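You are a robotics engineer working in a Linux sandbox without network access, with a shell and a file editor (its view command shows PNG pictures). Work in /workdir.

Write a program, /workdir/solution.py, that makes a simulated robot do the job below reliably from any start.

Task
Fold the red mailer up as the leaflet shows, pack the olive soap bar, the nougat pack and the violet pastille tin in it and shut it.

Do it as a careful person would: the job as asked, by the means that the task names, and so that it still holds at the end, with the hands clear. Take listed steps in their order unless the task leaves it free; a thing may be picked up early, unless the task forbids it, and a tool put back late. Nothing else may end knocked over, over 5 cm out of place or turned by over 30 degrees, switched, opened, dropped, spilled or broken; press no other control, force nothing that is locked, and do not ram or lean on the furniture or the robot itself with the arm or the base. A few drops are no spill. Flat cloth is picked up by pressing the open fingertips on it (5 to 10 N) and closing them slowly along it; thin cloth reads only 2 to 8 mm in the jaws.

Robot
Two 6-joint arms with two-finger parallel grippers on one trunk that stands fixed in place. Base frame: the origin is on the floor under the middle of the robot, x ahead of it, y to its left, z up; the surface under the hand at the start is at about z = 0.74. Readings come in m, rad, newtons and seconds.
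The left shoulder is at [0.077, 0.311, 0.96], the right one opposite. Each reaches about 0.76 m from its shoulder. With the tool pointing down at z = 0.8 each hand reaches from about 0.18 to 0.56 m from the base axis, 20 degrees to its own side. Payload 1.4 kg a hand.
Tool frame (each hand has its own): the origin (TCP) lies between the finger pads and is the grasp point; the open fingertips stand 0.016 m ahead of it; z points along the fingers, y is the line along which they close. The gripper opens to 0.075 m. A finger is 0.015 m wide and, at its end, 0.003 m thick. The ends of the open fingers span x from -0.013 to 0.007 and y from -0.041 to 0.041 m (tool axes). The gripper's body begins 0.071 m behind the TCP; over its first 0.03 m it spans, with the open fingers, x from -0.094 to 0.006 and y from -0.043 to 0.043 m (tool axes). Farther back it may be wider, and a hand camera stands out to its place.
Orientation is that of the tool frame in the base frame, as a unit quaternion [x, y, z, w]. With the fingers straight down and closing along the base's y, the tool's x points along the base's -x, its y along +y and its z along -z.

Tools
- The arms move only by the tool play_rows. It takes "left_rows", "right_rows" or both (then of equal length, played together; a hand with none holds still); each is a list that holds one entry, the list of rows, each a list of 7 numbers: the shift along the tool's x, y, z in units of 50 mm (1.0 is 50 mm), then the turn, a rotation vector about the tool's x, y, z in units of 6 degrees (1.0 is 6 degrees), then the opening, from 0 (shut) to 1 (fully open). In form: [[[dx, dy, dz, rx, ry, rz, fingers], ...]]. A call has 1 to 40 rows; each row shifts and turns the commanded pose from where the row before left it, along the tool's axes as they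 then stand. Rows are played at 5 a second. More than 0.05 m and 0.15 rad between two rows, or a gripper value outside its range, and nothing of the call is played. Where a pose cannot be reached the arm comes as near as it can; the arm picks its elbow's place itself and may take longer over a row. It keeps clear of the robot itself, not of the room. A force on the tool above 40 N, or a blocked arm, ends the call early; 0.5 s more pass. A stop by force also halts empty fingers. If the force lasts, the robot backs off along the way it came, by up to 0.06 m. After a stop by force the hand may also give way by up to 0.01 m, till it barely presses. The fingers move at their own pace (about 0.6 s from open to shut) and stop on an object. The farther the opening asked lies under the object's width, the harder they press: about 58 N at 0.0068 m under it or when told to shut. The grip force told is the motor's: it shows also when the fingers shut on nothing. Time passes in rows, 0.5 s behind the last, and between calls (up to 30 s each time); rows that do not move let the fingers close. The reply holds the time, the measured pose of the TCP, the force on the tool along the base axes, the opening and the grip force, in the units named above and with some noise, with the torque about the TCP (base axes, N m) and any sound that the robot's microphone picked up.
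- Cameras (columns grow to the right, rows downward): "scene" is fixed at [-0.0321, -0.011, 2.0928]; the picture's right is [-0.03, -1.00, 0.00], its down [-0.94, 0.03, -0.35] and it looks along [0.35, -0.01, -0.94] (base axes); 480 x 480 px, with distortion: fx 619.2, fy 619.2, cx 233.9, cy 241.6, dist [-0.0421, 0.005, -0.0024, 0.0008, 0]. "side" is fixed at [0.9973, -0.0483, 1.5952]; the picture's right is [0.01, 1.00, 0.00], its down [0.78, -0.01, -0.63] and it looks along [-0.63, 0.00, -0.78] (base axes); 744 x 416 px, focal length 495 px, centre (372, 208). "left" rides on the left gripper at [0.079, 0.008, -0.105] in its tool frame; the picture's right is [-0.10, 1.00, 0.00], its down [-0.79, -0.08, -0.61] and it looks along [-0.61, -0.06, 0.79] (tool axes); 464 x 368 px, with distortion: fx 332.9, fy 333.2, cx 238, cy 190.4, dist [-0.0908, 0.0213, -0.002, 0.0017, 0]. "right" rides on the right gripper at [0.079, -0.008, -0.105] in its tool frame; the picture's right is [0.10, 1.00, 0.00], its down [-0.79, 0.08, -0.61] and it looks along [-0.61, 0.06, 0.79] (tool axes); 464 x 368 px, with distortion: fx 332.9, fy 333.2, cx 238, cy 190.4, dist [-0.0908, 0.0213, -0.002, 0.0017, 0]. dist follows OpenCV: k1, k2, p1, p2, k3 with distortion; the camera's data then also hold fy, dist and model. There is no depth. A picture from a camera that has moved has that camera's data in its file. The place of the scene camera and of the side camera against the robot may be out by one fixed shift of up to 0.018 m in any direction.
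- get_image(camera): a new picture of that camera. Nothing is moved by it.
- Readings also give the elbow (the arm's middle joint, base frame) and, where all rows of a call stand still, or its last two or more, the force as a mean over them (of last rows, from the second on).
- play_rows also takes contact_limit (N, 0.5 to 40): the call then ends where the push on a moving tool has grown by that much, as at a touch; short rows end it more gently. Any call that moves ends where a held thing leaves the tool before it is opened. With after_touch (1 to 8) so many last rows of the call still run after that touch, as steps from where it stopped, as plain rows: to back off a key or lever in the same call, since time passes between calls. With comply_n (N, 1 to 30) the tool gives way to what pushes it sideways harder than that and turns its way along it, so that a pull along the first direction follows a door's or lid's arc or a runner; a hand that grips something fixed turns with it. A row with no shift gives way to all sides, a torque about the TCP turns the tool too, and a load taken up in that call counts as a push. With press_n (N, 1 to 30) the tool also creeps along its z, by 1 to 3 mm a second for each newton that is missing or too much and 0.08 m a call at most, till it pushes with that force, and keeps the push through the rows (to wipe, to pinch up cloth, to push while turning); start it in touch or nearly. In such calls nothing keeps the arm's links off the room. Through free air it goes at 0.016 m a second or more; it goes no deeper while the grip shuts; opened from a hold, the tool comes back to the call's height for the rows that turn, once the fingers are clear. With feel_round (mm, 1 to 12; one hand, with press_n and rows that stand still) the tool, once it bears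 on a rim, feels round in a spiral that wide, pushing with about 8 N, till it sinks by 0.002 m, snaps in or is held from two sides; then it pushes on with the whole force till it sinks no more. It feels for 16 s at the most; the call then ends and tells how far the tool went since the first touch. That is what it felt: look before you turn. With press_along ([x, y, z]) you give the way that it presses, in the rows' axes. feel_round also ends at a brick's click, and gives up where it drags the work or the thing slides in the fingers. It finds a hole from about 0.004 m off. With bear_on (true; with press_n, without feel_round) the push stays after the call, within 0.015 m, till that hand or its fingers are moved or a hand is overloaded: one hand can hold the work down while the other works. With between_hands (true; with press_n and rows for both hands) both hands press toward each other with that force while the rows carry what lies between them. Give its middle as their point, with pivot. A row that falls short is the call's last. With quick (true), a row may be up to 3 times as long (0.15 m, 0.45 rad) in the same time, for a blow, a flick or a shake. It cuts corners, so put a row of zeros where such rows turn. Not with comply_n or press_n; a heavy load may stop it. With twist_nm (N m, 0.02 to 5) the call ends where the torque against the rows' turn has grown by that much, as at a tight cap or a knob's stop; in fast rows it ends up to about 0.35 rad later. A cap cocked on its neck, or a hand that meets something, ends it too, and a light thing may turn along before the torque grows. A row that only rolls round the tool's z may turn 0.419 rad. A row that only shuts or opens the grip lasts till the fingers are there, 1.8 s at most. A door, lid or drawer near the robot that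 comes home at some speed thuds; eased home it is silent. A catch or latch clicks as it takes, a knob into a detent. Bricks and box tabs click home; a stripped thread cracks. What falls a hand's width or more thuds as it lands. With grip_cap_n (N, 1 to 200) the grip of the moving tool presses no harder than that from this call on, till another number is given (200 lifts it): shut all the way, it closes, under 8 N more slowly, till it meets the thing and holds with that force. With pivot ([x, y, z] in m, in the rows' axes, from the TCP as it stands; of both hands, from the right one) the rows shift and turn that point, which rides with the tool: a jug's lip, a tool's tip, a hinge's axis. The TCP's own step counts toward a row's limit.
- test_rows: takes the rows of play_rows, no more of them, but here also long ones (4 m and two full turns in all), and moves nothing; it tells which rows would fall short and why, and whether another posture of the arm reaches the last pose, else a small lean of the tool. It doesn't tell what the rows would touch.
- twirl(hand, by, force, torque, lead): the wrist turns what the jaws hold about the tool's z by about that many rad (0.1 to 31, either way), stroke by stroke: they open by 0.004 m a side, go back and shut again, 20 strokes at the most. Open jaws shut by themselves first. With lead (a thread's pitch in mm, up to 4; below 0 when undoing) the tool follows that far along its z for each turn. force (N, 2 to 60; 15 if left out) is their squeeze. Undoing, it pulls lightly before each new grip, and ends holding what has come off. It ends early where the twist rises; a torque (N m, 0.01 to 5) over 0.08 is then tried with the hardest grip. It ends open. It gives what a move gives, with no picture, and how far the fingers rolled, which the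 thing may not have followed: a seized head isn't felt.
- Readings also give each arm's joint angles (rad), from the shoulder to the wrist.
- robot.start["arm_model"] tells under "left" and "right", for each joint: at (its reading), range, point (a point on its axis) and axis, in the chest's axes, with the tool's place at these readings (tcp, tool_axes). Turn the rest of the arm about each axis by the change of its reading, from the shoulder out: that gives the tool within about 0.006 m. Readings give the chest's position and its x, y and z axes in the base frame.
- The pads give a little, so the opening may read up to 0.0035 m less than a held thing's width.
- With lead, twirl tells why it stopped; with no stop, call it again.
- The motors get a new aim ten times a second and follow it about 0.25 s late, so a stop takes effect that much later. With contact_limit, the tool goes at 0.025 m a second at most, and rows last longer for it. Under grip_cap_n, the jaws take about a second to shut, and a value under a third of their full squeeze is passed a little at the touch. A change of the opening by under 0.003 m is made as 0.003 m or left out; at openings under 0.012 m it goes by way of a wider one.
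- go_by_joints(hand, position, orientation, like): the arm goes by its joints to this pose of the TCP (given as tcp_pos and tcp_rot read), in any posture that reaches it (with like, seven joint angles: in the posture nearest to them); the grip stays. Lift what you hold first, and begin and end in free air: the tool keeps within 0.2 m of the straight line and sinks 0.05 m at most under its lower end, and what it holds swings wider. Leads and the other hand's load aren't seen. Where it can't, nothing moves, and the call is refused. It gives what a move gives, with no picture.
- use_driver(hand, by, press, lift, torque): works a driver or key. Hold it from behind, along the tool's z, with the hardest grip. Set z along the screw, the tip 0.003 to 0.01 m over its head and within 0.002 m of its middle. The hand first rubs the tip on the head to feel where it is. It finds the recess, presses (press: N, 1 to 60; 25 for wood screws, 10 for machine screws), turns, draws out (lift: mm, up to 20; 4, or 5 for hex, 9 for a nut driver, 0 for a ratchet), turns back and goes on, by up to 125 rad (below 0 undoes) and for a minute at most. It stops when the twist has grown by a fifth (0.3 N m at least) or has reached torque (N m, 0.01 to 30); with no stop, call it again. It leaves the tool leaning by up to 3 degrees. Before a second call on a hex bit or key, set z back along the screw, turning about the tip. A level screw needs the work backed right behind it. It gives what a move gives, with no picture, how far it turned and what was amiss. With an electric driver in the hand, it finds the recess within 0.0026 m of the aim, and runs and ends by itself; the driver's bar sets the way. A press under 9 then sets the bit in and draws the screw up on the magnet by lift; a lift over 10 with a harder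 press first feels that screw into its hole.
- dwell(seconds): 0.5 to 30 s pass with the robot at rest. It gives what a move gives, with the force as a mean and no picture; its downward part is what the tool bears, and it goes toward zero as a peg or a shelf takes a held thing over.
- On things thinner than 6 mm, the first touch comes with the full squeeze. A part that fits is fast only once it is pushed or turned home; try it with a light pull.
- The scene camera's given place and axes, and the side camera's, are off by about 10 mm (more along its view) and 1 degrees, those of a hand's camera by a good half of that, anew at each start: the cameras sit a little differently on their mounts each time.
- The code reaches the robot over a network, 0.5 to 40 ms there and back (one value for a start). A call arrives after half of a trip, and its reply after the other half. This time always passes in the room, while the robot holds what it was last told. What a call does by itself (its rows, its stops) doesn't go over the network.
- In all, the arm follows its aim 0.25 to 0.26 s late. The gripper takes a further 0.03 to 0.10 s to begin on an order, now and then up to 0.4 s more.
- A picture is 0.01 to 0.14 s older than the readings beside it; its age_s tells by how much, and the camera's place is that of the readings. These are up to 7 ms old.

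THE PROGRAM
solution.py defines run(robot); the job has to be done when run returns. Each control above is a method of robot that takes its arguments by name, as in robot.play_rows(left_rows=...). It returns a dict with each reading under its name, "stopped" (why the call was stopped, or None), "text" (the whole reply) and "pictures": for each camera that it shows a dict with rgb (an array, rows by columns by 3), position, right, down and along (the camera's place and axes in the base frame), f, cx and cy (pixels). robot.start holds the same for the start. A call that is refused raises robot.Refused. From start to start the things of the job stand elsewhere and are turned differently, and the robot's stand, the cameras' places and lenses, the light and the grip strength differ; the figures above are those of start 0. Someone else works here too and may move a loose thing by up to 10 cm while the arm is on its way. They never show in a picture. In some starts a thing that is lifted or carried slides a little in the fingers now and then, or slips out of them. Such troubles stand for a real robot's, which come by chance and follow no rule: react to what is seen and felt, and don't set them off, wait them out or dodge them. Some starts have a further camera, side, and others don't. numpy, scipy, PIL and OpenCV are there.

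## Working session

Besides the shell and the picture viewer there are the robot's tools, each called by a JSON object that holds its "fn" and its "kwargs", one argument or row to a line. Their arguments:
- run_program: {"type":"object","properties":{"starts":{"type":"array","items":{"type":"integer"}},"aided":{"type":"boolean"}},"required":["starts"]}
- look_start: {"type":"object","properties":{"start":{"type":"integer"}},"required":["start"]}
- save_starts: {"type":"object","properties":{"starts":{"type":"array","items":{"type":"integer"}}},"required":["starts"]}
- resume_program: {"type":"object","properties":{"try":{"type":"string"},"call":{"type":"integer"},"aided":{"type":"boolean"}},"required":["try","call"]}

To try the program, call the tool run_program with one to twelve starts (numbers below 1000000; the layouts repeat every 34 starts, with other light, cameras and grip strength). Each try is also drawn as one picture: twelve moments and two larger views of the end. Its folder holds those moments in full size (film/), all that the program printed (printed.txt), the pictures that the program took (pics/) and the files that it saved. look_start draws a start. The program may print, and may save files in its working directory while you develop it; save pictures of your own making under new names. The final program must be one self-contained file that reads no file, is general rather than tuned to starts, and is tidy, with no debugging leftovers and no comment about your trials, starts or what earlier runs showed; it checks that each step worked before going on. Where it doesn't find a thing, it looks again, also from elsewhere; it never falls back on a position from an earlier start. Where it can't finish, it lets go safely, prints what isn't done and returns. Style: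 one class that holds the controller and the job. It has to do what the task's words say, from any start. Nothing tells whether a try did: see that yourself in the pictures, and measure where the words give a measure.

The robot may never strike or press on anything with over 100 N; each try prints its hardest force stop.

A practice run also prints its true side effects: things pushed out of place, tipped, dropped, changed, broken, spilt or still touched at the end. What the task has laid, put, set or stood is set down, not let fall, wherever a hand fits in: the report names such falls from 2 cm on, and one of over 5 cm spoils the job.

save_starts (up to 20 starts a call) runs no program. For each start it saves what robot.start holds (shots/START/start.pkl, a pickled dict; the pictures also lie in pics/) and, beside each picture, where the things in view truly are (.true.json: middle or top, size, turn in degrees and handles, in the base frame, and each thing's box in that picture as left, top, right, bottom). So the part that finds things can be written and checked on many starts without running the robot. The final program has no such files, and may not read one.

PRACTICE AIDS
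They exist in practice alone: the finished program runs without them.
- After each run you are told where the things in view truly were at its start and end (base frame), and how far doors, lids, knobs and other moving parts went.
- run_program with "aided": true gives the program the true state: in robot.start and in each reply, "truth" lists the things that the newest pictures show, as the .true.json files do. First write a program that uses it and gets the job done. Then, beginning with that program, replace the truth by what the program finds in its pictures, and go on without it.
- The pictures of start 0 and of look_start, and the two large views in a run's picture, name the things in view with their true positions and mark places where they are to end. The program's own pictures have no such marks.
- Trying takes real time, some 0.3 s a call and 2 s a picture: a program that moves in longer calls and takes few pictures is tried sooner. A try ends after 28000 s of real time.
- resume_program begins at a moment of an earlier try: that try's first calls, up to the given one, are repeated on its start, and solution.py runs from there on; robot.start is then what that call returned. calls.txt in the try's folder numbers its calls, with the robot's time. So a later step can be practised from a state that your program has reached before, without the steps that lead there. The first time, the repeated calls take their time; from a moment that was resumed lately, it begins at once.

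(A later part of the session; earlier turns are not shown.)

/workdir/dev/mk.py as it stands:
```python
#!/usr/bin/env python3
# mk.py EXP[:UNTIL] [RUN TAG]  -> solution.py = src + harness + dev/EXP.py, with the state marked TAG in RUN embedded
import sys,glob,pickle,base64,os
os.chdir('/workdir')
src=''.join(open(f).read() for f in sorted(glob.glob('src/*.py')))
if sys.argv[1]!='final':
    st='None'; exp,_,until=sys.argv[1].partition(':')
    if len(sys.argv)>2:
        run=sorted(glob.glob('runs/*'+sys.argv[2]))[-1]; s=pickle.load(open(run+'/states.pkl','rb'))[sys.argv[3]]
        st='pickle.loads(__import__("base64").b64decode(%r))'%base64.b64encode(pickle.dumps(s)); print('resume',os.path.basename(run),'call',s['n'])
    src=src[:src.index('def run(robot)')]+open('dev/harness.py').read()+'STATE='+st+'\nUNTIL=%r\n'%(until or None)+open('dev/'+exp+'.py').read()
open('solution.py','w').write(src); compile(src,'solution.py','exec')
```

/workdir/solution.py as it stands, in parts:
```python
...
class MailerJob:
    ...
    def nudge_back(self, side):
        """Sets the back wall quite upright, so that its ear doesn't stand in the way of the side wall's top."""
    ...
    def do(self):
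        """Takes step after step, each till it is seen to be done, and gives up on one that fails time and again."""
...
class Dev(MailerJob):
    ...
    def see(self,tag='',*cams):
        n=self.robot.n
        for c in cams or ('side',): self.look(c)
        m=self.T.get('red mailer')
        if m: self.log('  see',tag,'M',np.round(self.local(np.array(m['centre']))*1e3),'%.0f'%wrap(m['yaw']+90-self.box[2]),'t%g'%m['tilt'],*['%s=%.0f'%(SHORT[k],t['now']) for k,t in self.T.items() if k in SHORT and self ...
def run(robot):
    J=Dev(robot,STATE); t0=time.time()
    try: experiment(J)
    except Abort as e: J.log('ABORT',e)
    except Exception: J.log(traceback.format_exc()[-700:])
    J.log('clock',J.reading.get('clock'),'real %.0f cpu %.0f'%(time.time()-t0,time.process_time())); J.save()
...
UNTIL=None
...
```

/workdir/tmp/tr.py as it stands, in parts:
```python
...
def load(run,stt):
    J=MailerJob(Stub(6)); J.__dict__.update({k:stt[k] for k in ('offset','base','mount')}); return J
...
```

{"fn": "run_program", "kwargs": {
  "starts": [14,15,4,13,3,9,33,20],
  "aided": true
}}

```text
start 14: the program ran to its end; ended at 0 s after 0 calls; force stops 0; side effects: none; picture: runs/075_start14/film.png
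truly, at the start (base frame, m): red mailer middle [0.531, -0.176, 0.741], turned 76.0 degrees; olive soap bar middle [0.439, 0.082, 0.748], turned 155.0 degrees; red mailer inside top [0.527, -0.175, 0.743], turned 76.0 degrees; nougat pack middle [0.414, -0.389, 0.748], turned 52.0 degrees; violet pastille tin middle [0.537, 0.171, 0.748], turned 47.0 degrees; red mailer left lid wing middle [0.341, -0.238, 0.741], turned to 0.0 degrees (shut 90.0, open 0.0); red mailer lid middle [0.366, -0.136, 0.741], turned to -0.0 degrees (shut 90.0, open 0.0); red mailer left back ear middle [0.423, -0.267, 0.741], turned to 0.0 degrees (shut 90.0, open 0.0); red mailer tuck flap middle [0.288, -0.117, 0.741], turned to -0.0 degrees (shut 90.0, open 0.0); red mailer back wall middle [0.448, -0.156, 0.741], turned to -0.0 degrees (shut 90.0, open 0.0); red mailer left outer wall middle [0.502, -0.298, 0.741], turned to -0.0 degrees (shut 90.0, open 0.0); red mailer right lid wing middle [0.391, -0.034, 0.741], turned to 0.0 degrees (shut 90.0, open 0.0); red mailer left wall top middle [0.493, -0.331, 0.741], turned to 0.0 degrees (shut 90.0, open 0.0); red mailer left inner wall middle [0.485, -0.365, 0.741], turned to 0.0 degrees (shut 90.0, open 0.0); red mailer right back ear middle [0.476, -0.046, 0.741], turned to 0.0 degrees (shut 90.0, open 0.0); small tower leg middle [0.349, -0.464, 0.766], turned -90.0 degrees
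truly, at the end (base frame, m): red mailer middle [0.531, -0.176, 0.741], turned 76.0 degrees; olive soap bar middle [0.439, 0.082, 0.748], turned 155.0 degrees; red mailer inside top [0.527, -0.175, 0.743], turned 76.0 degrees; nougat pack middle [0.414, -0.389, 0.748], turned 52.0 degrees; violet pastille tin middle [0.537, 0.171, 0.748], turned 47.0 degrees; red mailer left lid wing middle [0.341, -0.238, 0.741], turned to 0.0 degrees (shut 90.0, open 0.0); red mailer lid middle [0.366, -0.136, 0.741], turned to -0.0 degrees (shut 90.0, open 0.0); red mailer left back ear middle [0.423, -0.267, 0.741], turned to 0.0 degrees (shut 90.0, open 0.0); red mailer tuck flap middle [0.288, -0.117, 0.741], turned to -0.0 degrees (shut 90.0, open 0.0); red mailer back wall middle [0.448, -0.156, 0.741], turned to -0.0 degrees (shut 90.0, open 0.0); red mailer left outer wall middle [0.502, -0.298, 0.741], turned to -0.0 degrees (shut 90.0, open 0.0); red mailer right lid wing middle [0.391, -0.034, 0.741], turned to 0.0 degrees (shut 90.0, open 0.0); red mailer left wall top middle [0.493, -0.331, 0.741], turned to 0.0 degrees (shut 90.0, open 0.0); red mailer left inner wall middle [0.485, -0.365, 0.741], turned to 0.0 degrees (shut 90.0, open 0.0); red mailer right back ear middle [0.476, -0.046, 0.741], turned to 0.0 degrees (shut 90.0, open 0.0); small tower leg middle [0.349, -0.464, 0.766], turned -90.0 degrees
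truly, parts that move: red mailer left lid wing turns from 90 (shut) to 0 (open) degrees: 0 at the start, 0 to 0 on the way, 0 at the end; red mailer lid turns from 90 (shut) to 0 (open) degrees: -0 at the start, -0 to -0 on the way, -0 at the end; red mailer left back ear turns from 90 (shut) to 0 (open) degrees: 0 at the start, 0 to 0 on the way, 0 at the end; red mailer tuck flap turns from 90 (shut) to 0 (open) degrees: -0 at the start, -0 to -0 on the way, -0 at the end; red mailer back wall turns from 90 (shut) to 0 (open) degrees: -0 at the start, -0 to -0 on the way, -0 at the end; red mailer left outer wall turns from 90 (shut) to 0 (open) degrees: -0 at the start, -0 to -0 on the way, -0 at the end; red mailer right lid wing turns from 90 (shut) to 0 (open) degrees: 0 at the start, 0 to 0 on the way, 0 at the end; red mailer left wall top turns from 90 (shut) to 0 (open) degrees: 0 at the start, 0 to 0 on the way, 0 at the end

start 15: the program ran to its end; ended at 0 s after 0 calls; force stops 0; side effects: none; picture: runs/075_start15/film.png
truly, at the start (base frame, m): red mailer middle [0.355, -0.054, 0.741], turned -61.0 degrees; olive soap bar middle [0.279, 0.228, 0.748], turned 19.0 degrees; red mailer inside top [0.358, -0.052, 0.743], turned -61.0 degrees; nougat pack middle [0.569, -0.164, 0.748], turned -170.0 degrees; violet pastille tin middle [0.601, 0.228, 0.748], turned 90.0 degrees; red mailer front wall middle [0.28, -0.095, 0.741], turned to 0.0 degrees (shut 90.0, open 0.0); red mailer right front ear middle [0.336, -0.194, 0.741], turned to -0.0 degrees (shut 90.0, open 0.0); red mailer right outer wall middle [0.415, -0.164, 0.741], turned to -0.0 degrees (shut 90.0, open 0.0); red mailer back wall middle [0.43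, -0.013, 0.741], turned to -0.0 degrees (shut 90.0, open 0.0); red mailer left front ear middle [0.227, 0.005, 0.741], turned to -0.0 degrees (shut 90.0, open 0.0); red mailer right wall top middle [0.432, -0.194, 0.741], turned to 0.0 degrees (shut 90.0, open 0.0); red mailer left outer wall middle [0.295, 0.055, 0.741], turned to -0.0 degrees (shut 90.0, open 0.0); red mailer right back ear middle [0.483, -0.113, 0.741], turned to 0.0 degrees (shut 90.0, open 0.0); red mailer left inner wall middle [0.262, 0.116, 0.741], turned to 0.0 degrees (shut 90.0, open 0.0); red mailer left wall top middle [0.278, 0.086, 0.741], turned to 0.0 degrees (shut 90.0, open 0.0); red mailer right inner wall middle [0.448, -0.224, 0.741], turned to 0.0 degrees (shut 90.0, open 0.0)
truly, at the end (base frame, m): red mailer middle [0.355, -0.054, 0.741], turned -61.0 degrees; olive soap bar middle [0.279, 0.228, 0.748], turned 19.0 degrees; red mailer inside top [0.358, -0.052, 0.743], turned -61.0 degrees; nougat pack middle [0.569, -0.164, 0.748], turned -170.0 degrees; violet pastille tin middle [0.601, 0.228, 0.748], turned 90.0 degrees; red mailer front wall middle [0.28, -0.095, 0.741], turned to 0.0 degrees (shut 90.0, open 0.0); red mailer right front ear middle [0.336, -0.194, 0.741], turned to -0.0 degrees (shut 90.0, open 0.0); red mailer right outer wall middle [0.415, -0.164, 0.741], turned to -0.0 degrees (shut 90.0, open 0.0); red mailer back wall middle [0.43, -0.013, 0.741], turned to -0.0 degrees (shut 90.0, open 0.0); red mailer left front ear middle [0.227, 0.005, 0.741], turned to -0.0 degrees (shut 90.0, open 0.0); red mailer right wall top middle [0.432, -0.194, 0.741], turned to 0.0 degrees (shut 90.0, open 0.0); red mailer left outer wall middle [0.295, 0.055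, 0.741], turned to -0.0 degrees (shut 90.0, open 0.0); red mailer right back ear middle [0.483, -0.113, 0.741], turned to 0.0 degrees (shut 90.0, open 0.0); red mailer left inner wall middle [0.262, 0.116, 0.741], turned to 0.0 degrees (shut 90.0, open 0.0); red mailer left wall top middle [0.278, 0.086, 0.741], turned to 0.0 degrees (shut 90.0, open 0.0); red mailer right inner wall middle [0.448, -0.224, 0.741], turned to 0.0 degrees (shut 90.0, open 0.0)
truly, parts that move: red mailer front wall turns from 90 (shut) to 0 (open) degrees: 0 at the start, 0 to 0 on the way, 0 at the end; red mailer right front ear turns from 90 (shut) to 0 (open) degrees: -0 at the start, -0 to -0 on the way, -0 at the end; red mailer right outer wall turns from 90 (shut) to 0 (open) degrees: -0 at the start, -0 to -0 on the way, -0 at the end; red mailer back wall turns from 90 (shut) to 0 (open) degrees: -0 at the start, -0 to -0 on the way, -0 at the end; red mailer left front ear turns from 90 (shut) to 0 (open) degrees: -0 at the start, -0 to -0 on the way, -0 at the end; red mailer right wall top turns from 90 (shut) to 0 (open) degrees: 0 at the start, 0 to 0 on the way, 0 at the end; red mailer left outer wall turns from 90 (shut) to 0 (open) degrees: -0 at the start, -0 to -0 on the way, -0 at the end; red mailer right back ear turns from 90 (shut) to 0 (open) degrees: 0 at the start, 0 to 0 on the way, 0 at the end

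start 4: the program ran to its end; ended at 0 s after 0 calls; force stops 0; side effects: none; picture: runs/075_start4/film.png
truly, at the start (base frame, m): red mailer middle [0.475, 0.09, 0.741], turned -124.0 degrees; olive soap bar middle [0.657, 0.277, 0.748], turned -162.0 degrees; red mailer inside top [0.478, 0.088, 0.743], turned -124.0 degrees; nougat pack middle [0.532, -0.177, 0.748], turned -119.0 degrees; violet pastille tin middle [0.443, 0.3, 0.748], turned 115.0 degrees; red mailer right inner wall middle [0.367, -0.071, 0.741], turned to 0.0 degrees (shut 90.0, open 0.0); red mailer right wall top middle [0.386, -0.043, 0.741], turned to 0.0 degrees (shut 90.0, open 0.0); red mailer right front ear middle [0.342, 0.043, 0.741], turned to -0.0 degrees (shut 90.0, open 0.0); red mailer right outer wall middle [0.405, -0.014, 0.741], turned to -0.0 degrees (shut 90.0, open 0.0); red mailer front wall middle [0.404, 0.138, 0.741], turned to 0.0 degrees (shut 90.0, open 0.0); red mailer left front ear middle [0.468, 0.232, 0.741], turned to -0.0 degrees (shut 90.0, open 0.0); red mailer right back ear middle [0.482, -0.051, 0.741], turned to 0.0 degrees (shut 90.0, open 0.0); red mailer left outer wall middle [0.544, 0.194, 0.741], turned to -0.0 degrees (shut 90.0, open 0.0); small tower leg middle [0.349, -0.314, 0.766], turned -90.0 degrees; red mailer left wall top middle [0.564, 0.223, 0.741], turned to 0.0 degrees (shut 90.0, open 0.0); red mailer left inner wall middle [0.583, 0.252, 0.741], turned to 0.0 degrees (shut 90.0, open 0.0)
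truly, at the end (base frame, m): red mailer middle [0.475, 0.09, 0.741], turned -124.0 degrees; olive soap bar middle [0.657, 0.277, 0.748], turned -162.0 degrees; red mailer inside top [0.478, 0.088, 0.743], turned -124.0 degrees; nougat pack middle [0.532, -0.177, 0.748], turned -119.0 degrees; violet pastille tin middle [0.443, 0.3, 0.748], turned 115.0 degrees; red mailer right inner wall middle [0.367, -0.071, 0.741], turned to 0.0 degrees (shut 90.0, open 0.0); red mailer right wall top middle [0.386, -0.043, 0.741], turned to 0.0 degrees (shut 90.0, open 0.0); red mailer right front ear middle [0.342, 0.043, 0.741], turned to -0.0 degrees (shut 90.0, open 0.0); red mailer right outer wall middle [0.405, -0.014, 0.741], turned to -0.0 degrees (shut 90.0, open 0.0); red mailer front wall middle [0.404, 0.138, 0.741], turned to 0.0 degrees (shut 90.0, open 0.0); red mailer left front ear middle [0.468, 0.232, 0.741], turned to -0.0 degrees (shut 90.0, open 0.0); red mailer right back ear middle [0.482, -0.051, 0.741], turned to 0.0 degrees (shut 90.0, open 0.0); red mailer left outer wall middle [0.544, 0.194, 0.741], turned to -0.0 degrees (shut 90.0, open 0.0); small tower leg middle [0.349, -0.314, 0.766], turned -90.0 degrees; red mailer left wall top middle [0.564, 0.223, 0.741], turned to 0.0 degrees (shut 90.0, open 0.0); red mailer left inner wall middle [0.583, 0.252, 0.741], turned to 0.0 degrees (shut 90.0, open 0.0)
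truly, parts that move: red mailer right inner wall turns from 90 (shut) to 0 (open) degrees: 0 at the start, 0 to 0 on the way, 0 at the end; red mailer right wall top turns from 90 (shut) to 0 (open) degrees: 0 at the start, 0 to 0 on the way, 0 at the end; red mailer right front ear turns from 90 (shut) to 0 (open) degrees: -0 at the start, -0 to -0 on the way, -0 at the end; red mailer right outer wall turns from 90 (shut) to 0 (open) degrees: -0 at the start, -0 to -0 on the way, -0 at the end; red mailer front wall turns from 90 (shut) to 0 (open) degrees: 0 at the start, 0 to 0 on the way, 0 at the end; red mailer left front ear turns from 90 (shut) to 0 (open) degrees: -0 at the start, -0 to -0 on the way, -0 at the end; red mailer right back ear turns from 90 (shut) to 0 (open) degrees: 0 at the start, 0 to 0 on the way, 0 at the end; red mailer left outer wall turns from 90 (shut) to 0 (open) degrees: -0 at the start, -0 to -0 on the way, -0 at the end

start 13: the program ran to its end; ended at 0 s after 0 calls; force stops 0; side effects: none; picture: runs/075_start13/film.png
truly, at the start (base frame, m): red mailer middle [0.485, 0.033, 0.741], turned 65.0 degrees; olive soap bar middle [0.378, 0.28, 0.748], turned 36.0 degrees; red mailer inside top [0.481, 0.034, 0.743], turned 65.0 degrees; nougat pack middle [0.473, -0.257, 0.748], turned 125.0 degrees; violet pastille tin middle [0.275, 0.278, 0.748], turned -39.0 degrees; red mailer right lid wing middle [0.375, 0.199, 0.741], turned to 0.0 degrees (shut 90.0, open 0.0); red mailer left back ear middle [0.361, -0.036, 0.741], turned to 0.0 degrees (shut 90.0, open 0.0); red mailer right back ear middle [0.456, 0.171, 0.741], turned to 0.0 degrees (shut 90.0, open 0.0); red mailer left inner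 wall middle [0.404, -0.144, 0.741], turned to 0.0 degrees (shut 90.0, open 0.0); red mailer left wall top middle [0.419, -0.113, 0.741], turned to 0.0 degrees (shut 90.0, open 0.0); red mailer left lid wing middle [0.287, 0.008, 0.741], turned to 0.0 degrees (shut 90.0, open 0.0); red mailer left outer wall middle [0.433, -0.081, 0.741], turned to -0.0 degrees (shut 90.0, open 0.0); red mailer lid middle [0.331, 0.103, 0.741], turned to -0.0 degrees (shut 90.0, open 0.0); red mailer tuck flap middle [0.258, 0.137, 0.741], turned to -0.0 degrees (shut 90.0, open 0.0); red mailer back wall middle [0.407, 0.068, 0.741], turned to -0.0 degrees (shut 90.0, open 0.0); red mailer right outer wall middle [0.537, 0.146, 0.741], turned to -0.0 degrees (shut 90.0, open 0.0)
truly, at the end (base frame, m): red mailer middle [0.485, 0.033, 0.741], turned 65.0 degrees; olive soap bar middle [0.378, 0.28, 0.748], turned 36.0 degrees; red mailer inside top [0.481, 0.034, 0.743], turned 65.0 degrees; nougat pack middle [0.473, -0.257, 0.748], turned 125.0 degrees; violet pastille tin middle [0.275, 0.278, 0.748], turned -39.0 degrees; red mailer right lid wing middle [0.375, 0.199, 0.741], turned to 0.0 degrees (shut 90.0, open 0.0); red mailer left back ear middle [0.361, -0.036, 0.741], turned to 0.0 degrees (shut 90.0, open 0.0); red mailer right back ear middle [0.456, 0.171, 0.741], turned to 0.0 degrees (shut 90.0, open 0.0); red mailer left inner wall middle [0.404, -0.144, 0.741], turned to 0.0 degrees (shut 90.0, open 0.0); red mailer left wall top middle [0.419, -0.113, 0.741], turned to 0.0 degrees (shut 90.0, open 0.0); red mailer left lid wing middle [0.287, 0.008, 0.741], turned to 0.0 degrees (shut 90.0, open 0.0); red mailer left outer wall middle [0.433, -0.081, 0.741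], turned to -0.0 degrees (shut 90.0, open 0.0); red mailer lid middle [0.331, 0.103, 0.741], turned to -0.0 degrees (shut 90.0, open 0.0); red mailer tuck flap middle [0.258, 0.137, 0.741], turned to -0.0 degrees (shut 90.0, open 0.0); red mailer back wall middle [0.407, 0.068, 0.741], turned to -0.0 degrees (shut 90.0, open 0.0); red mailer right outer wall middle [0.537, 0.146, 0.741], turned to -0.0 degrees (shut 90.0, open 0.0)
truly, parts that move: red mailer right lid wing turns from 90 (shut) to 0 (open) degrees: 0 at the start, 0 to 0 on the way, 0 at the end; red mailer left back ear turns from 90 (shut) to 0 (open) degrees: 0 at the start, 0 to 0 on the way, 0 at the end; red mailer right back ear turns from 90 (shut) to 0 (open) degrees: 0 at the start, 0 to 0 on the way, 0 at the end; red mailer left inner wall turns from 90 (shut) to 0 (open) degrees: 0 at the start, 0 to 0 on the way, 0 at the end; red mailer left wall top turns from 90 (shut) to 0 (open) degrees: 0 at the start, 0 to 0 on the way, 0 at the end; red mailer left lid wing turns from 90 (shut) to 0 (open) degrees: 0 at the start, 0 to 0 on the way, 0 at the end; red mailer left outer wall turns from 90 (shut) to 0 (open) degrees: -0 at the start, -0 to -0 on the way, -0 at the end; red mailer lid turns from 90 (shut) to 0 (open) degrees: -0 at the start, -0 to -0 on the way, -0 at the end

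start 3: the program ran to its end; ended at 0 s after 0 calls; force stops 0; side effects: none; picture: runs/075_start3/film.png
truly, at the start (base frame, m): red mailer middle [0.46, -0.189, 0.741], turned 24.0 degrees; olive soap bar middle [0.378, 0.127, 0.748], turned 115.0 degrees; red mailer inside top [0.458, -0.185, 0.743], turned 24.0 degrees; nougat pack middle [0.558, -0.375, 0.748], turned -121.0 degrees; violet pastille tin middle [0.677, 0.062, 0.748], turned -92.0 degrees; red mailer left wall top middle [0.314, -0.255, 0.741], turned to -0.0 degrees (shut 90.0, open 0.0); red mailer left inner wall middle [0.283, -0.269, 0.741], turned to -0.0 degrees (shut 90.0, open 0.0); red mailer left outer wall middle [0.346, -0.24, 0.741], turned to -0.0 degrees (shut 90.0, open 0.0); red mailer left back ear middle [0.321, -0.159, 0.741], turned to 0.0 degrees (shut 90.0, open 0.0); red mailer left front ear middle [0.391, -0.312, 0.741], turned to -0.0 degrees (shut 90.0, open 0.0); red mailer left lid wing middle [0.294, -0.078, 0.741], turned to 0.0 degrees (shut 90.0, open 0.0); red mailer back wall middle [0.424, -0.111, 0.741], turned to -0.0 degrees (shut 90.0, open 0.0); small tower leg middle [0.349, -0.464, 0.766], turned -90.0 degrees; red mailer front wall middle [0.495, -0.267, 0.741], turned to 0.0 degrees (shut 90.0, open 0.0); tower arch middle [0.418, -0.485, 0.762], turned -90.0 degrees; red mailer lid middle [0.39, -0.035, 0.741], turned to -0.0 degrees (shut 90.0, open 0.0)
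truly, at the end (base frame, m): red mailer middle [0.46, -0.189, 0.741], turned 24.0 degrees; olive soap bar middle [0.378, 0.127, 0.748], turned 115.0 degrees; red mailer inside top [0.458, -0.185, 0.743], turned 24.0 degrees; nougat pack middle [0.558, -0.375, 0.748], turned -121.0 degrees; violet pastille tin middle [0.677, 0.062, 0.748], turned -92.0 degrees; red mailer left wall top middle [0.314, -0.255, 0.741], turned to -0.0 degrees (shut 90.0, open 0.0); red mailer left inner wall middle [0.283, -0.269, 0.741], turned to -0.0 degrees (shut 90.0, open 0.0); red mailer left outer wall middle [0.346, -0.24, 0.741], turned to -0.0 degrees (shut 90.0, open 0.0); red mailer left back ear middle [0.321, -0.159, 0.741], turned to 0.0 degrees (shut 90.0, open 0.0); red mailer left front ear middle [0.391, -0.312, 0.741], turned to -0.0 degrees (shut 90.0, open 0.0); red mailer left lid wing middle [0.294, -0.078, 0.741], turned to 0.0 degrees (shut 90.0, open 0.0); red mailer back wall middle [0.424, -0.111, 0.741], turned to -0.0 degrees (shut 90.0, open 0.0); small tower leg middle [0.349, -0.464, 0.766], turned -90.0 degrees; red mailer front wall middle [0.495, -0.267, 0.741], turned to 0.0 degrees (shut 90.0, open 0.0); tower arch middle [0.418, -0.485, 0.762], turned -90.0 degrees; red mailer lid middle [0.39, -0.035, 0.741], turned to -0.0 degrees (shut 90.0, open 0.0)
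truly, parts that move: red mailer left wall top turns from 90 (shut) to 0 (open) degrees: -0 at the start, -0 to -0 on the way, -0 at the end; red mailer left inner wall turns from 90 (shut) to 0 (open) degrees: -0 at the start, -0 to -0 on the way, -0 at the end; red mailer left outer wall turns from 90 (shut) to 0 (open) degrees: -0 at the start, -0 to -0 on the way, -0 at the end; red mailer left back ear turns from 90 (shut) to 0 (open) degrees: 0 at the start, 0 to 0 on the way, 0 at the end; red mailer left front ear turns from 90 (shut) to 0 (open) degrees: -0 at the start, -0 to -0 on the way, -0 at the end; red mailer left lid wing turns from 90 (shut) to 0 (open) degrees: 0 at the start, 0 to 0 on the way, 0 at the end; red mailer back wall turns from 90 (shut) to 0 (open) degrees: -0 at the start, -0 to -0 on the way, -0 at the end; red mailer front wall turns from 90 (shut) to 0 (open) degrees: 0 at the start, 0 to 0 on the way, 0 at the end

start 9: the program ran to its end; ended at 0 s after 0 calls; force stops 0; side effects: none; picture: runs/075_start9/film.png
truly, at the start (base frame, m): red mailer middle [0.51, 0.11, 0.741], turned 156.0 degrees; olive soap bar middle [0.642, 0.305, 0.748], turned 20.0 degrees; red mailer inside top [0.508, 0.106, 0.743], turned 156.0 degrees; nougat pack middle [0.548, -0.198, 0.748], turned -34.0 degrees; violet pastille tin middle [0.4, 0.336, 0.748], turned -42.0 degrees; red mailer right lid wing middle [0.345, -0.003, 0.741], turned to 0.0 degrees (shut 90.0, open 0.0); red mailer right front ear middle [0.44, 0.233, 0.741], turned to -0.0 degrees (shut 90.0, open 0.0); red mailer right inner wall middle [0.332, 0.189, 0.741], turned to -0.0 degrees (shut 90.0, open 0.0); red mailer right wall top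 middle [0.364, 0.175, 0.741], turned to -0.0 degrees (shut 90.0, open 0.0); red mailer right outer wall middle [0.395, 0.161, 0.741], turned to -0.0 degrees (shut 90.0, open 0.0); red mailer right back ear middle [0.372, 0.079, 0.741], turned to 0.0 degrees (shut 90.0, open 0.0); red mailer tuck flap middle [0.408, -0.118, 0.741], turned to -0.0 degrees (shut 90.0, open 0.0); red mailer lid middle [0.441, -0.045, 0.741], turned to -0.0 degrees (shut 90.0, open 0.0); red mailer front wall middle [0.544, 0.188, 0.741], turned to 0.0 degrees (shut 90.0, open 0.0); red mailer back wall middle [0.475, 0.031, 0.741], turned to -0.0 degrees (shut 90.0, open 0.0); red mailer left lid wing middle [0.537, -0.088, 0.741], turned to 0.0 degrees (shut 90.0, open 0.0)
truly, at the end (base frame, m): red mailer middle [0.51, 0.11, 0.741], turned 156.0 degrees; olive soap bar middle [0.642, 0.305, 0.748], turned 20.0 degrees; red mailer inside top [0.508, 0.106, 0.743], turned 156.0 degrees; nougat pack middle [0.548, -0.198, 0.748], turned -34.0 degrees; violet pastille tin middle [0.4, 0.336, 0.748], turned -42.0 degrees; red mailer right lid wing middle [0.345, -0.003, 0.741], turned to 0.0 degrees (shut 90.0, open 0.0); red mailer right front ear middle [0.44, 0.233, 0.741], turned to -0.0 degrees (shut 90.0, open 0.0); red mailer right inner wall middle [0.332, 0.189, 0.741], turned to -0.0 degrees (shut 90.0, open 0.0); red mailer right wall top middle [0.364, 0.175, 0.741], turned to -0.0 degrees (shut 90.0, open 0.0); red mailer right outer wall middle [0.395, 0.161, 0.741], turned to -0.0 degrees (shut 90.0, open 0.0); red mailer right back ear middle [0.372, 0.079, 0.741], turned to 0.0 degrees (shut 90.0, open 0.0); red mailer tuck flap middle [0.408, -0.118, 0.741], turned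 to -0.0 degrees (shut 90.0, open 0.0); red mailer lid middle [0.441, -0.045, 0.741], turned to -0.0 degrees (shut 90.0, open 0.0); red mailer front wall middle [0.544, 0.188, 0.741], turned to 0.0 degrees (shut 90.0, open 0.0); red mailer back wall middle [0.475, 0.031, 0.741], turned to -0.0 degrees (shut 90.0, open 0.0); red mailer left lid wing middle [0.537, -0.088, 0.741], turned to 0.0 degrees (shut 90.0, open 0.0)
truly, parts that move: red mailer right lid wing turns from 90 (shut) to 0 (open) degrees: 0 at the start, 0 to 0 on the way, 0 at the end; red mailer right front ear turns from 90 (shut) to 0 (open) degrees: -0 at the start, -0 to -0 on the way, -0 at the end; red mailer right inner wall turns from 90 (shut) to 0 (open) degrees: -0 at the start, -0 to -0 on the way, -0 at the end; red mailer right wall top turns from 90 (shut) to 0 (open) degrees: -0 at the start, -0 to -0 on the way, -0 at the end; red mailer right outer wall turns from 90 (shut) to 0 (open) degrees: -0 at the start, -0 to -0 on the way, -0 at the end; red mailer right back ear turns from 90 (shut) to 0 (open) degrees: 0 at the start, 0 to 0 on the way, 0 at the end; red mailer tuck flap turns from 90 (shut) to 0 (open) degrees: -0 at the start, -0 to -0 on the way, -0 at the end; red mailer lid turns from 90 (shut) to 0 (open) degrees: -0 at the start, -0 to -0 on the way, -0 at the end

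start 33: the program ran to its end; ended at 0 s after 0 calls; force stops 0; side effects: none; picture: runs/075_start33/film.png
truly, at the start (base frame, m): red mailer middle [0.492, -0.077, 0.741], turned 10.0 degrees; olive soap bar middle [0.309, 0.22, 0.748], turned 145.0 degrees; red mailer inside top [0.491, -0.073, 0.743], turned 10.0 degrees; nougat pack middle [0.442, -0.261, 0.748], turned 69.0 degrees; violet pastille tin middle [0.457, 0.266, 0.748], turned -7.0 degrees; red mailer left front ear middle [0.395, -0.179, 0.741], turned to -0.0 degrees (shut 90.0, open 0.0); red mailer left wall top middle [0.335, -0.105, 0.741], turned to 0.0 degrees (shut 90.0, open 0.0); red mailer left outer wall middle [0.369, -0.099, 0.741], turned to -0.0 degrees (shut 90.0, open 0.0); red mailer left inner wall middle [0.301, -0.111, 0.741], turned to 0.0 degrees (shut 90.0, open 0.0); red mailer front wall middle [0.507, -0.161, 0.741], turned to 0.0 degrees (shut 90.0, open 0.0); red mailer left back ear middle [0.365, -0.014, 0.741], turned to 0.0 degrees (shut 90.0, open 0.0); small tower leg middle [0.299, -0.364, 0.766], turned -90.0 degrees; tower arch middle [0.368, -0.385, 0.762], turned -90.0 degrees; tower arch middle [0.42, -0.385, 0.762], turned -90.0 degrees; red mailer back wall middle [0.477, 0.008, 0.741], turned to -0.0 degrees (shut 90.0, open 0.0); large tower leg middle [0.497, -0.381, 0.773], turned 180.0 degrees
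truly, at the end (base frame, m): red mailer middle [0.492, -0.077, 0.741], turned 10.0 degrees; olive soap bar middle [0.309, 0.22, 0.748], turned 145.0 degrees; red mailer inside top [0.491, -0.073, 0.743], turned 10.0 degrees; nougat pack middle [0.442, -0.261, 0.748], turned 69.0 degrees; violet pastille tin middle [0.457, 0.266, 0.748], turned -7.0 degrees; red mailer left front ear middle [0.395, -0.179, 0.741], turned to -0.0 degrees (shut 90.0, open 0.0); red mailer left wall top middle [0.335, -0.105, 0.741], turned to 0.0 degrees (shut 90.0, open 0.0); red mailer left outer wall middle [0.369, -0.099, 0.741], turned to -0.0 degrees (shut 90.0, open 0.0); red mailer left inner wall middle [0.301, -0.111, 0.741], turned to 0.0 degrees (shut 90.0, open 0.0); red mailer front wall middle [0.507, -0.161, 0.741], turned to 0.0 degrees (shut 90.0, open 0.0); red mailer left back ear middle [0.365, -0.014, 0.741], turned to 0.0 degrees (shut 90.0, open 0.0); small tower leg middle [0.299, -0.364, 0.766], turned -90.0 degrees; tower arch middle [0.368, -0.385, 0.762], turned -90.0 degrees; tower arch middle [0.42, -0.385, 0.762], turned -90.0 degrees; red mailer back wall middle [0.477, 0.008, 0.741], turned to -0.0 degrees (shut 90.0, open 0.0); large tower leg middle [0.497, -0.381, 0.773], turned 180.0 degrees
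truly, parts that move: red mailer left front ear turns from 90 (shut) to 0 (open) degrees: -0 at the start, -0 to -0 on the way, -0 at the end; red mailer left wall top turns from 90 (shut) to 0 (open) degrees: 0 at the start, 0 to 0 on the way, 0 at the end; red mailer left outer wall turns from 90 (shut) to 0 (open) degrees: -0 at the start, -0 to -0 on the way, -0 at the end; red mailer left inner wall turns from 90 (shut) to 0 (open) degrees: 0 at the start, 0 to 0 on the way, 0 at the end; red mailer front wall turns from 90 (shut) to 0 (open) degrees: 0 at the start, 0 to 0 on the way, 0 at the end; red mailer left back ear turns from 90 (shut) to 0 (open) degrees: 0 at the start, 0 to 0 on the way, 0 at the end; red mailer back wall turns from 90 (shut) to 0 (open) degrees: -0 at the start, -0 to -0 on the way, -0 at the end

start 20: the program ran to its end; ended at 0 s after 0 calls; force stops 0; side effects: none; picture: runs/075_start20/film.png
truly, at the start (base frame, m): red mailer middle [0.387, 0.035, 0.741], turned -103.0 degrees; olive soap bar middle [0.549, 0.228, 0.748], turned 92.0 degrees; red mailer inside top [0.391, 0.034, 0.743], turned -103.0 degrees; nougat pack middle [0.51, -0.254, 0.748], turned 101.0 degrees; violet pastille tin middle [0.285, 0.286, 0.748], turned -122.0 degrees; red mailer left front ear middle [0.332, 0.165, 0.741], turned to -0.0 degrees (shut 90.0, open 0.0); red mailer left wall top middle [0.424, 0.191, 0.741], turned to 0.0 degrees (shut 90.0, open 0.0); red mailer left outer wall middle [0.416, 0.157, 0.741], turned to -0.0 degrees (shut 90.0, open 0.0); red mailer left inner wall middle [0.432, 0.224, 0.741], turned to 0.0 degrees (shut 90.0, open 0.0); red mailer right front ear middle [0.279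, -0.056, 0.741], turned to -0.0 degrees (shut 90.0, open 0.0); red mailer front wall middle [0.304, 0.055, 0.741], turned to 0.0 degrees (shut 90.0, open 0.0); red mailer right outer wall middle [0.358, -0.087, 0.741], turned to -0.0 degrees (shut 90.0, open 0.0); red mailer right wall top middle [0.35, -0.121, 0.741], turned to 0.0 degrees (shut 90.0, open 0.0); red mailer right inner wall middle [0.342, -0.154, 0.741], turned to 0.0 degrees (shut 90.0, open 0.0); red mailer left back ear middle [0.495, 0.126, 0.741], turned to 0.0 degrees (shut 90.0, open 0.0); red mailer right back ear middle [0.443, -0.095, 0.741], turned to 0.0 degrees (shut 90.0, open 0.0)
truly, at the end (base frame, m): red mailer middle [0.387, 0.035, 0.741], turned -103.0 degrees; olive soap bar middle [0.549, 0.228, 0.748], turned 92.0 degrees; red mailer inside top [0.391, 0.034, 0.743], turned -103.0 degrees; nougat pack middle [0.51, -0.254, 0.748], turned 101.0 degrees; violet pastille tin middle [0.285, 0.286, 0.748], turned -122.0 degrees; red mailer left front ear middle [0.332, 0.165, 0.741], turned to -0.0 degrees (shut 90.0, open 0.0); red mailer left wall top middle [0.424, 0.191, 0.741], turned to 0.0 degrees (shut 90.0, open 0.0); red mailer left outer wall middle [0.416, 0.157, 0.741], turned to -0.0 degrees (shut 90.0, open 0.0); red mailer left inner wall middle [0.432, 0.224, 0.741], turned to 0.0 degrees (shut 90.0, open 0.0); red mailer right front ear middle [0.279, -0.056, 0.741], turned to -0.0 degrees (shut 90.0, open 0.0); red mailer front wall middle [0.304, 0.055, 0.741], turned to 0.0 degrees (shut 90.0, open 0.0); red mailer right outer wall middle [0.358, -0.087, 0.741], turned to -0.0 degrees (shut 90.0, open 0.0); red mailer right wall top middle [0.35, -0.121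, 0.741], turned to 0.0 degrees (shut 90.0, open 0.0); red mailer right inner wall middle [0.342, -0.154, 0.741], turned to 0.0 degrees (shut 90.0, open 0.0); red mailer left back ear middle [0.495, 0.126, 0.741], turned to 0.0 degrees (shut 90.0, open 0.0); red mailer right back ear middle [0.443, -0.095, 0.741], turned to 0.0 degrees (shut 90.0, open 0.0)
truly, parts that move: red mailer left front ear turns from 90 (shut) to 0 (open) degrees: -0 at the start, -0 to -0 on the way, -0 at the end; red mailer left wall top turns from 90 (shut) to 0 (open) degrees: 0 at the start, 0 to 0 on the way, 0 at the end; red mailer left outer wall turns from 90 (shut) to 0 (open) degrees: -0 at the start, -0 to -0 on the way, -0 at the end; red mailer left inner wall turns from 90 (shut) to 0 (open) degrees: 0 at the start, 0 to 0 on the way, 0 at the end; red mailer right front ear turns from 90 (shut) to 0 (open) degrees: -0 at the start, -0 to -0 on the way, -0 at the end; red mailer front wall turns from 90 (shut) to 0 (open) degrees: 0 at the start, 0 to 0 on the way, 0 at the end; red mailer right outer wall turns from 90 (shut) to 0 (open) degrees: -0 at the start, -0 to -0 on the way, -0 at the end; red mailer right wall top turns from 90 (shut) to 0 (open) degrees: 0 at the start, 0 to 0 on the way, 0 at the end
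```

```bash
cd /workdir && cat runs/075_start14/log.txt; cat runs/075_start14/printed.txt
```

```text
#0 y", line 2199, in next_step
    s=super().next_step(); self.nstep+=1; self.mark(str(self.nstep)); self.save()
                                          ~~~~~~~~~^^^^^^^^^^^^^^^^^
  File "solution.py", line 2196, in mark
    self.states[tag]=pickle.loads(pickle.dumps(dict(n=self.robot.n,d={k:v for k,v in self.__dict__.items() if k not in('robot','logf','states','views','fits','reading','rim','until','max_mishaps','spy')})))
                                  ~~~~~~~~~~~~^^^^^^^^^^^^^^^^^^^^^^^^^^^^^^^^^^^^^^^^^^^^^^^^^^^^^^^^^^^^^^^^^^^^^^^^^^^^^^^^^^^^^^^^^^^^^^^^^^^^^^^^^^^^^^^^^^^^^^^^^^^^^^^^^^^^^^^^^^^^^^^^^^^^^^^^^^^^^^^
AttributeError: Can't get local object 'experiment.<locals>.nudge'

#0 clock 0 real 0 cpu 0
```

```bash
cd /workdir && cat > dev/full.py <<'E'
def nudge(J,side): MailerJob.nudge_back(J,side); J.see('nudged','scene')
Dev.nudge_back=nudge
def experiment(J):
    J.until=UNTIL; J.do()
E
cat > dev/smoke.py <<'E'
# runs solution.py against a stub up to its first robot call
import pickle,os,tempfile
src=open('/workdir/solution.py').read(); os.chdir(tempfile.mkdtemp())
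class First(BaseException): pass
class R:
    class Refused(Exception): pass
    start=dict(pickle.load(open('/workdir/shots/0/start.pkl','rb')),text='')
    def __getattr__(s,k):
        def f(**kw): raise First(k)
        return f
exec(compile(src,'solution.py','exec'))
try: run(R()); print('NO CALL',open('log.txt').read())
except First as e: print('ok, first call',e)
E
python3 dev/mk.py full && python3 dev/smoke.py
```

```text
ok, first call play_rows
```

```bash
cd /workdir && python3 dev/smoke.py | tail -3 && wc -l src/*.py && cat src/60_job.py
```

```text
ok, first call play_rows
   184 src/00_head.py
   200 src/10_arm.py
    22 src/15_hand.py
   110 src/17_route.py
   211 src/20_see.py
   126 src/22_track.py
   124 src/25_table.py
   149 src/30_cal.py
   251 src/40_fold.py
    62 src/42_plan.py
   235 src/45_goods.py
   338 src/50_steps.py
   109 src/60_job.py
  2121 total

    # ------------------------------------------------------------------ the job

    def place_blank(self):
        """Drags the flat blank as far along the way to its station as one grip lasts."""
        way = np.array(self.way_of_blank())
        lasts, grip = self.nook_grip(way)
        if lasts < 3:
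            raise Hindered('the blank is out of reach')
        self.drag(way[:lasts], grip)
        self.park(*SIDE)
        self.track()

    def blank_is_placed(self):
        miss = self.stations['blank'] - self.box
        return np.linalg.norm(miss[:2]) < 0.018 and abs(wrap(miss[2])) < 8

    def next_step(self):
        """The first step that is not done, as far as is seen: what it is, the stations it needs, and how it is done."""
        fold = self.fold
        if not self.stations:
            return 'finding the blank', (), self.calibrate
        if fold['front'] < 60:
            stations = ('blank', 'overbend', 'back')
            if not self.blank_is_placed():
                return 'turning the blank', stations, self.place_blank
            return 'raising the front wall', stations, self.raise_front
        if fold['back'] < 62:
            return 'raising the back wall', ('back',), self.raise_back
        for side in SIDE:
            if fold[f'{side} outer'] < 25 and min(fold[f'{side} front ear'], fold[f'{side} back ear']) < 60:
                return f'folding the {side} ears', (f'{side} ears',), lambda: self.fold_ears(side)
        for side in ('right', 'left'):
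            if not self.latched[side]:
                return f'locking the {side} wall', (f'{side} wall',), lambda: self.roll_side(side)
        for name in GOODS:
            if name not in self.packed:
                return f'packing the {name}', (), lambda: self.pack(name)
        if fold['lid'] < 35:
            for side in SIDE:
                if fold[f'{side} wing'] < 65:
                    return f'folding the {side} wing', (), lambda: self.fold_wing(side)
            if fold['flap'] < 58:
                return 'folding the tuck flap', (), lambda: self.fold_flap('left')
        if fold['back'] + fold['lid'] < 174:
            return 'shutting the lid', (), lambda: self.shut_lid('left')
        return None

    def make_room(self, stations):
        """The step that gets one of the goods out of the way of the work at these stations, if any is in it."""
        order = list(STATIONS)
        later = order[order.index(stations[0]):order.index('packing')]
        for name in GOODS:
            if name not in self.goods:
                return f'finding the {name}', lambda: self.find(name)
        for name, pose in self.goods.items():
            if self.clear_of_work(self.outline(name, pose), stations).min() < 0.002:
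                return f'moving the {name} aside', lambda: self.move_aside(name, stations, later)
        return None

    def withdraw(self):
        """Lets go of everything, low down if it is one of the goods, and takes both hands out of the way."""
        self.goal = {hand: (*self.pose(hand), self.goal[hand][2], FREE) for hand in SIDE}
        self.trim = dict.fromkeys(SIDE, np.zeros(6))
        load, self.load, self.seating = self.load, None, None
        for hand in SIDE:
            tip, axes, _, _ = self.goal[hand]
            opening = min(self.width(hand) / JAW + 0.25, 1.0)
            ways = [[(None, None, opening), (None,), (None,)], [(tip - 0.05 * axes[:, 2],), (tip - 0.05 * axes[:, 2] + 0.06 * UP,)]]
            if load and load[0] == hand and self.width(hand) > 0.02:
                tip = np.r_[tip[:2], TABLE + 0.012]
                ways = [[(tip,)], ways[0], [(tip + 0.1 * UP,)]]
            for way in ways if self.surroundings()(tip) < 0.07 else []:
                with contextlib.suppress(Hindered, self.robot.Refused):
                    self.move(hand, *way, grip_cap_n=200 if way is ways[-1] else 10)
        for hand in SIDE:
            with contextlib.suppress(Hindered, self.robot.Refused):
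                self.park(hand)

    def recover(self):
        """After a mishap: gets clear, and looks at everything anew."""
        self.withdraw()
        if self.stations:
            self.fold['floor'] = 0.0
            self.track(*[panel for panel in PANELS if panel != 'floor' or self.fold['left front ear'] < 45])
            self.goods = {}

    def do(self):
        """Takes step after step, each till it is seen to be done, and gives up on one that fails time and again."""
        attempts = collections.Counter()
        while step := self.next_step():
            what, stations, action = step
            what, action = stations and self.make_room(stations) or (what, action)
            attempts[what] += 1
            if attempts[what] > 8:
                self.withdraw()
                print(f'Not done: {what}, and all that comes after it.')
                return
            try:
                action()
            except (Hindered, self.robot.Refused) as trouble:
                print(f'While {what}: {trouble}')
                self.recover()
        self.park(*SIDE)
        print('The mailer is folded, packed and shut.')


def run(robot):
    MailerJob(robot).do()
```

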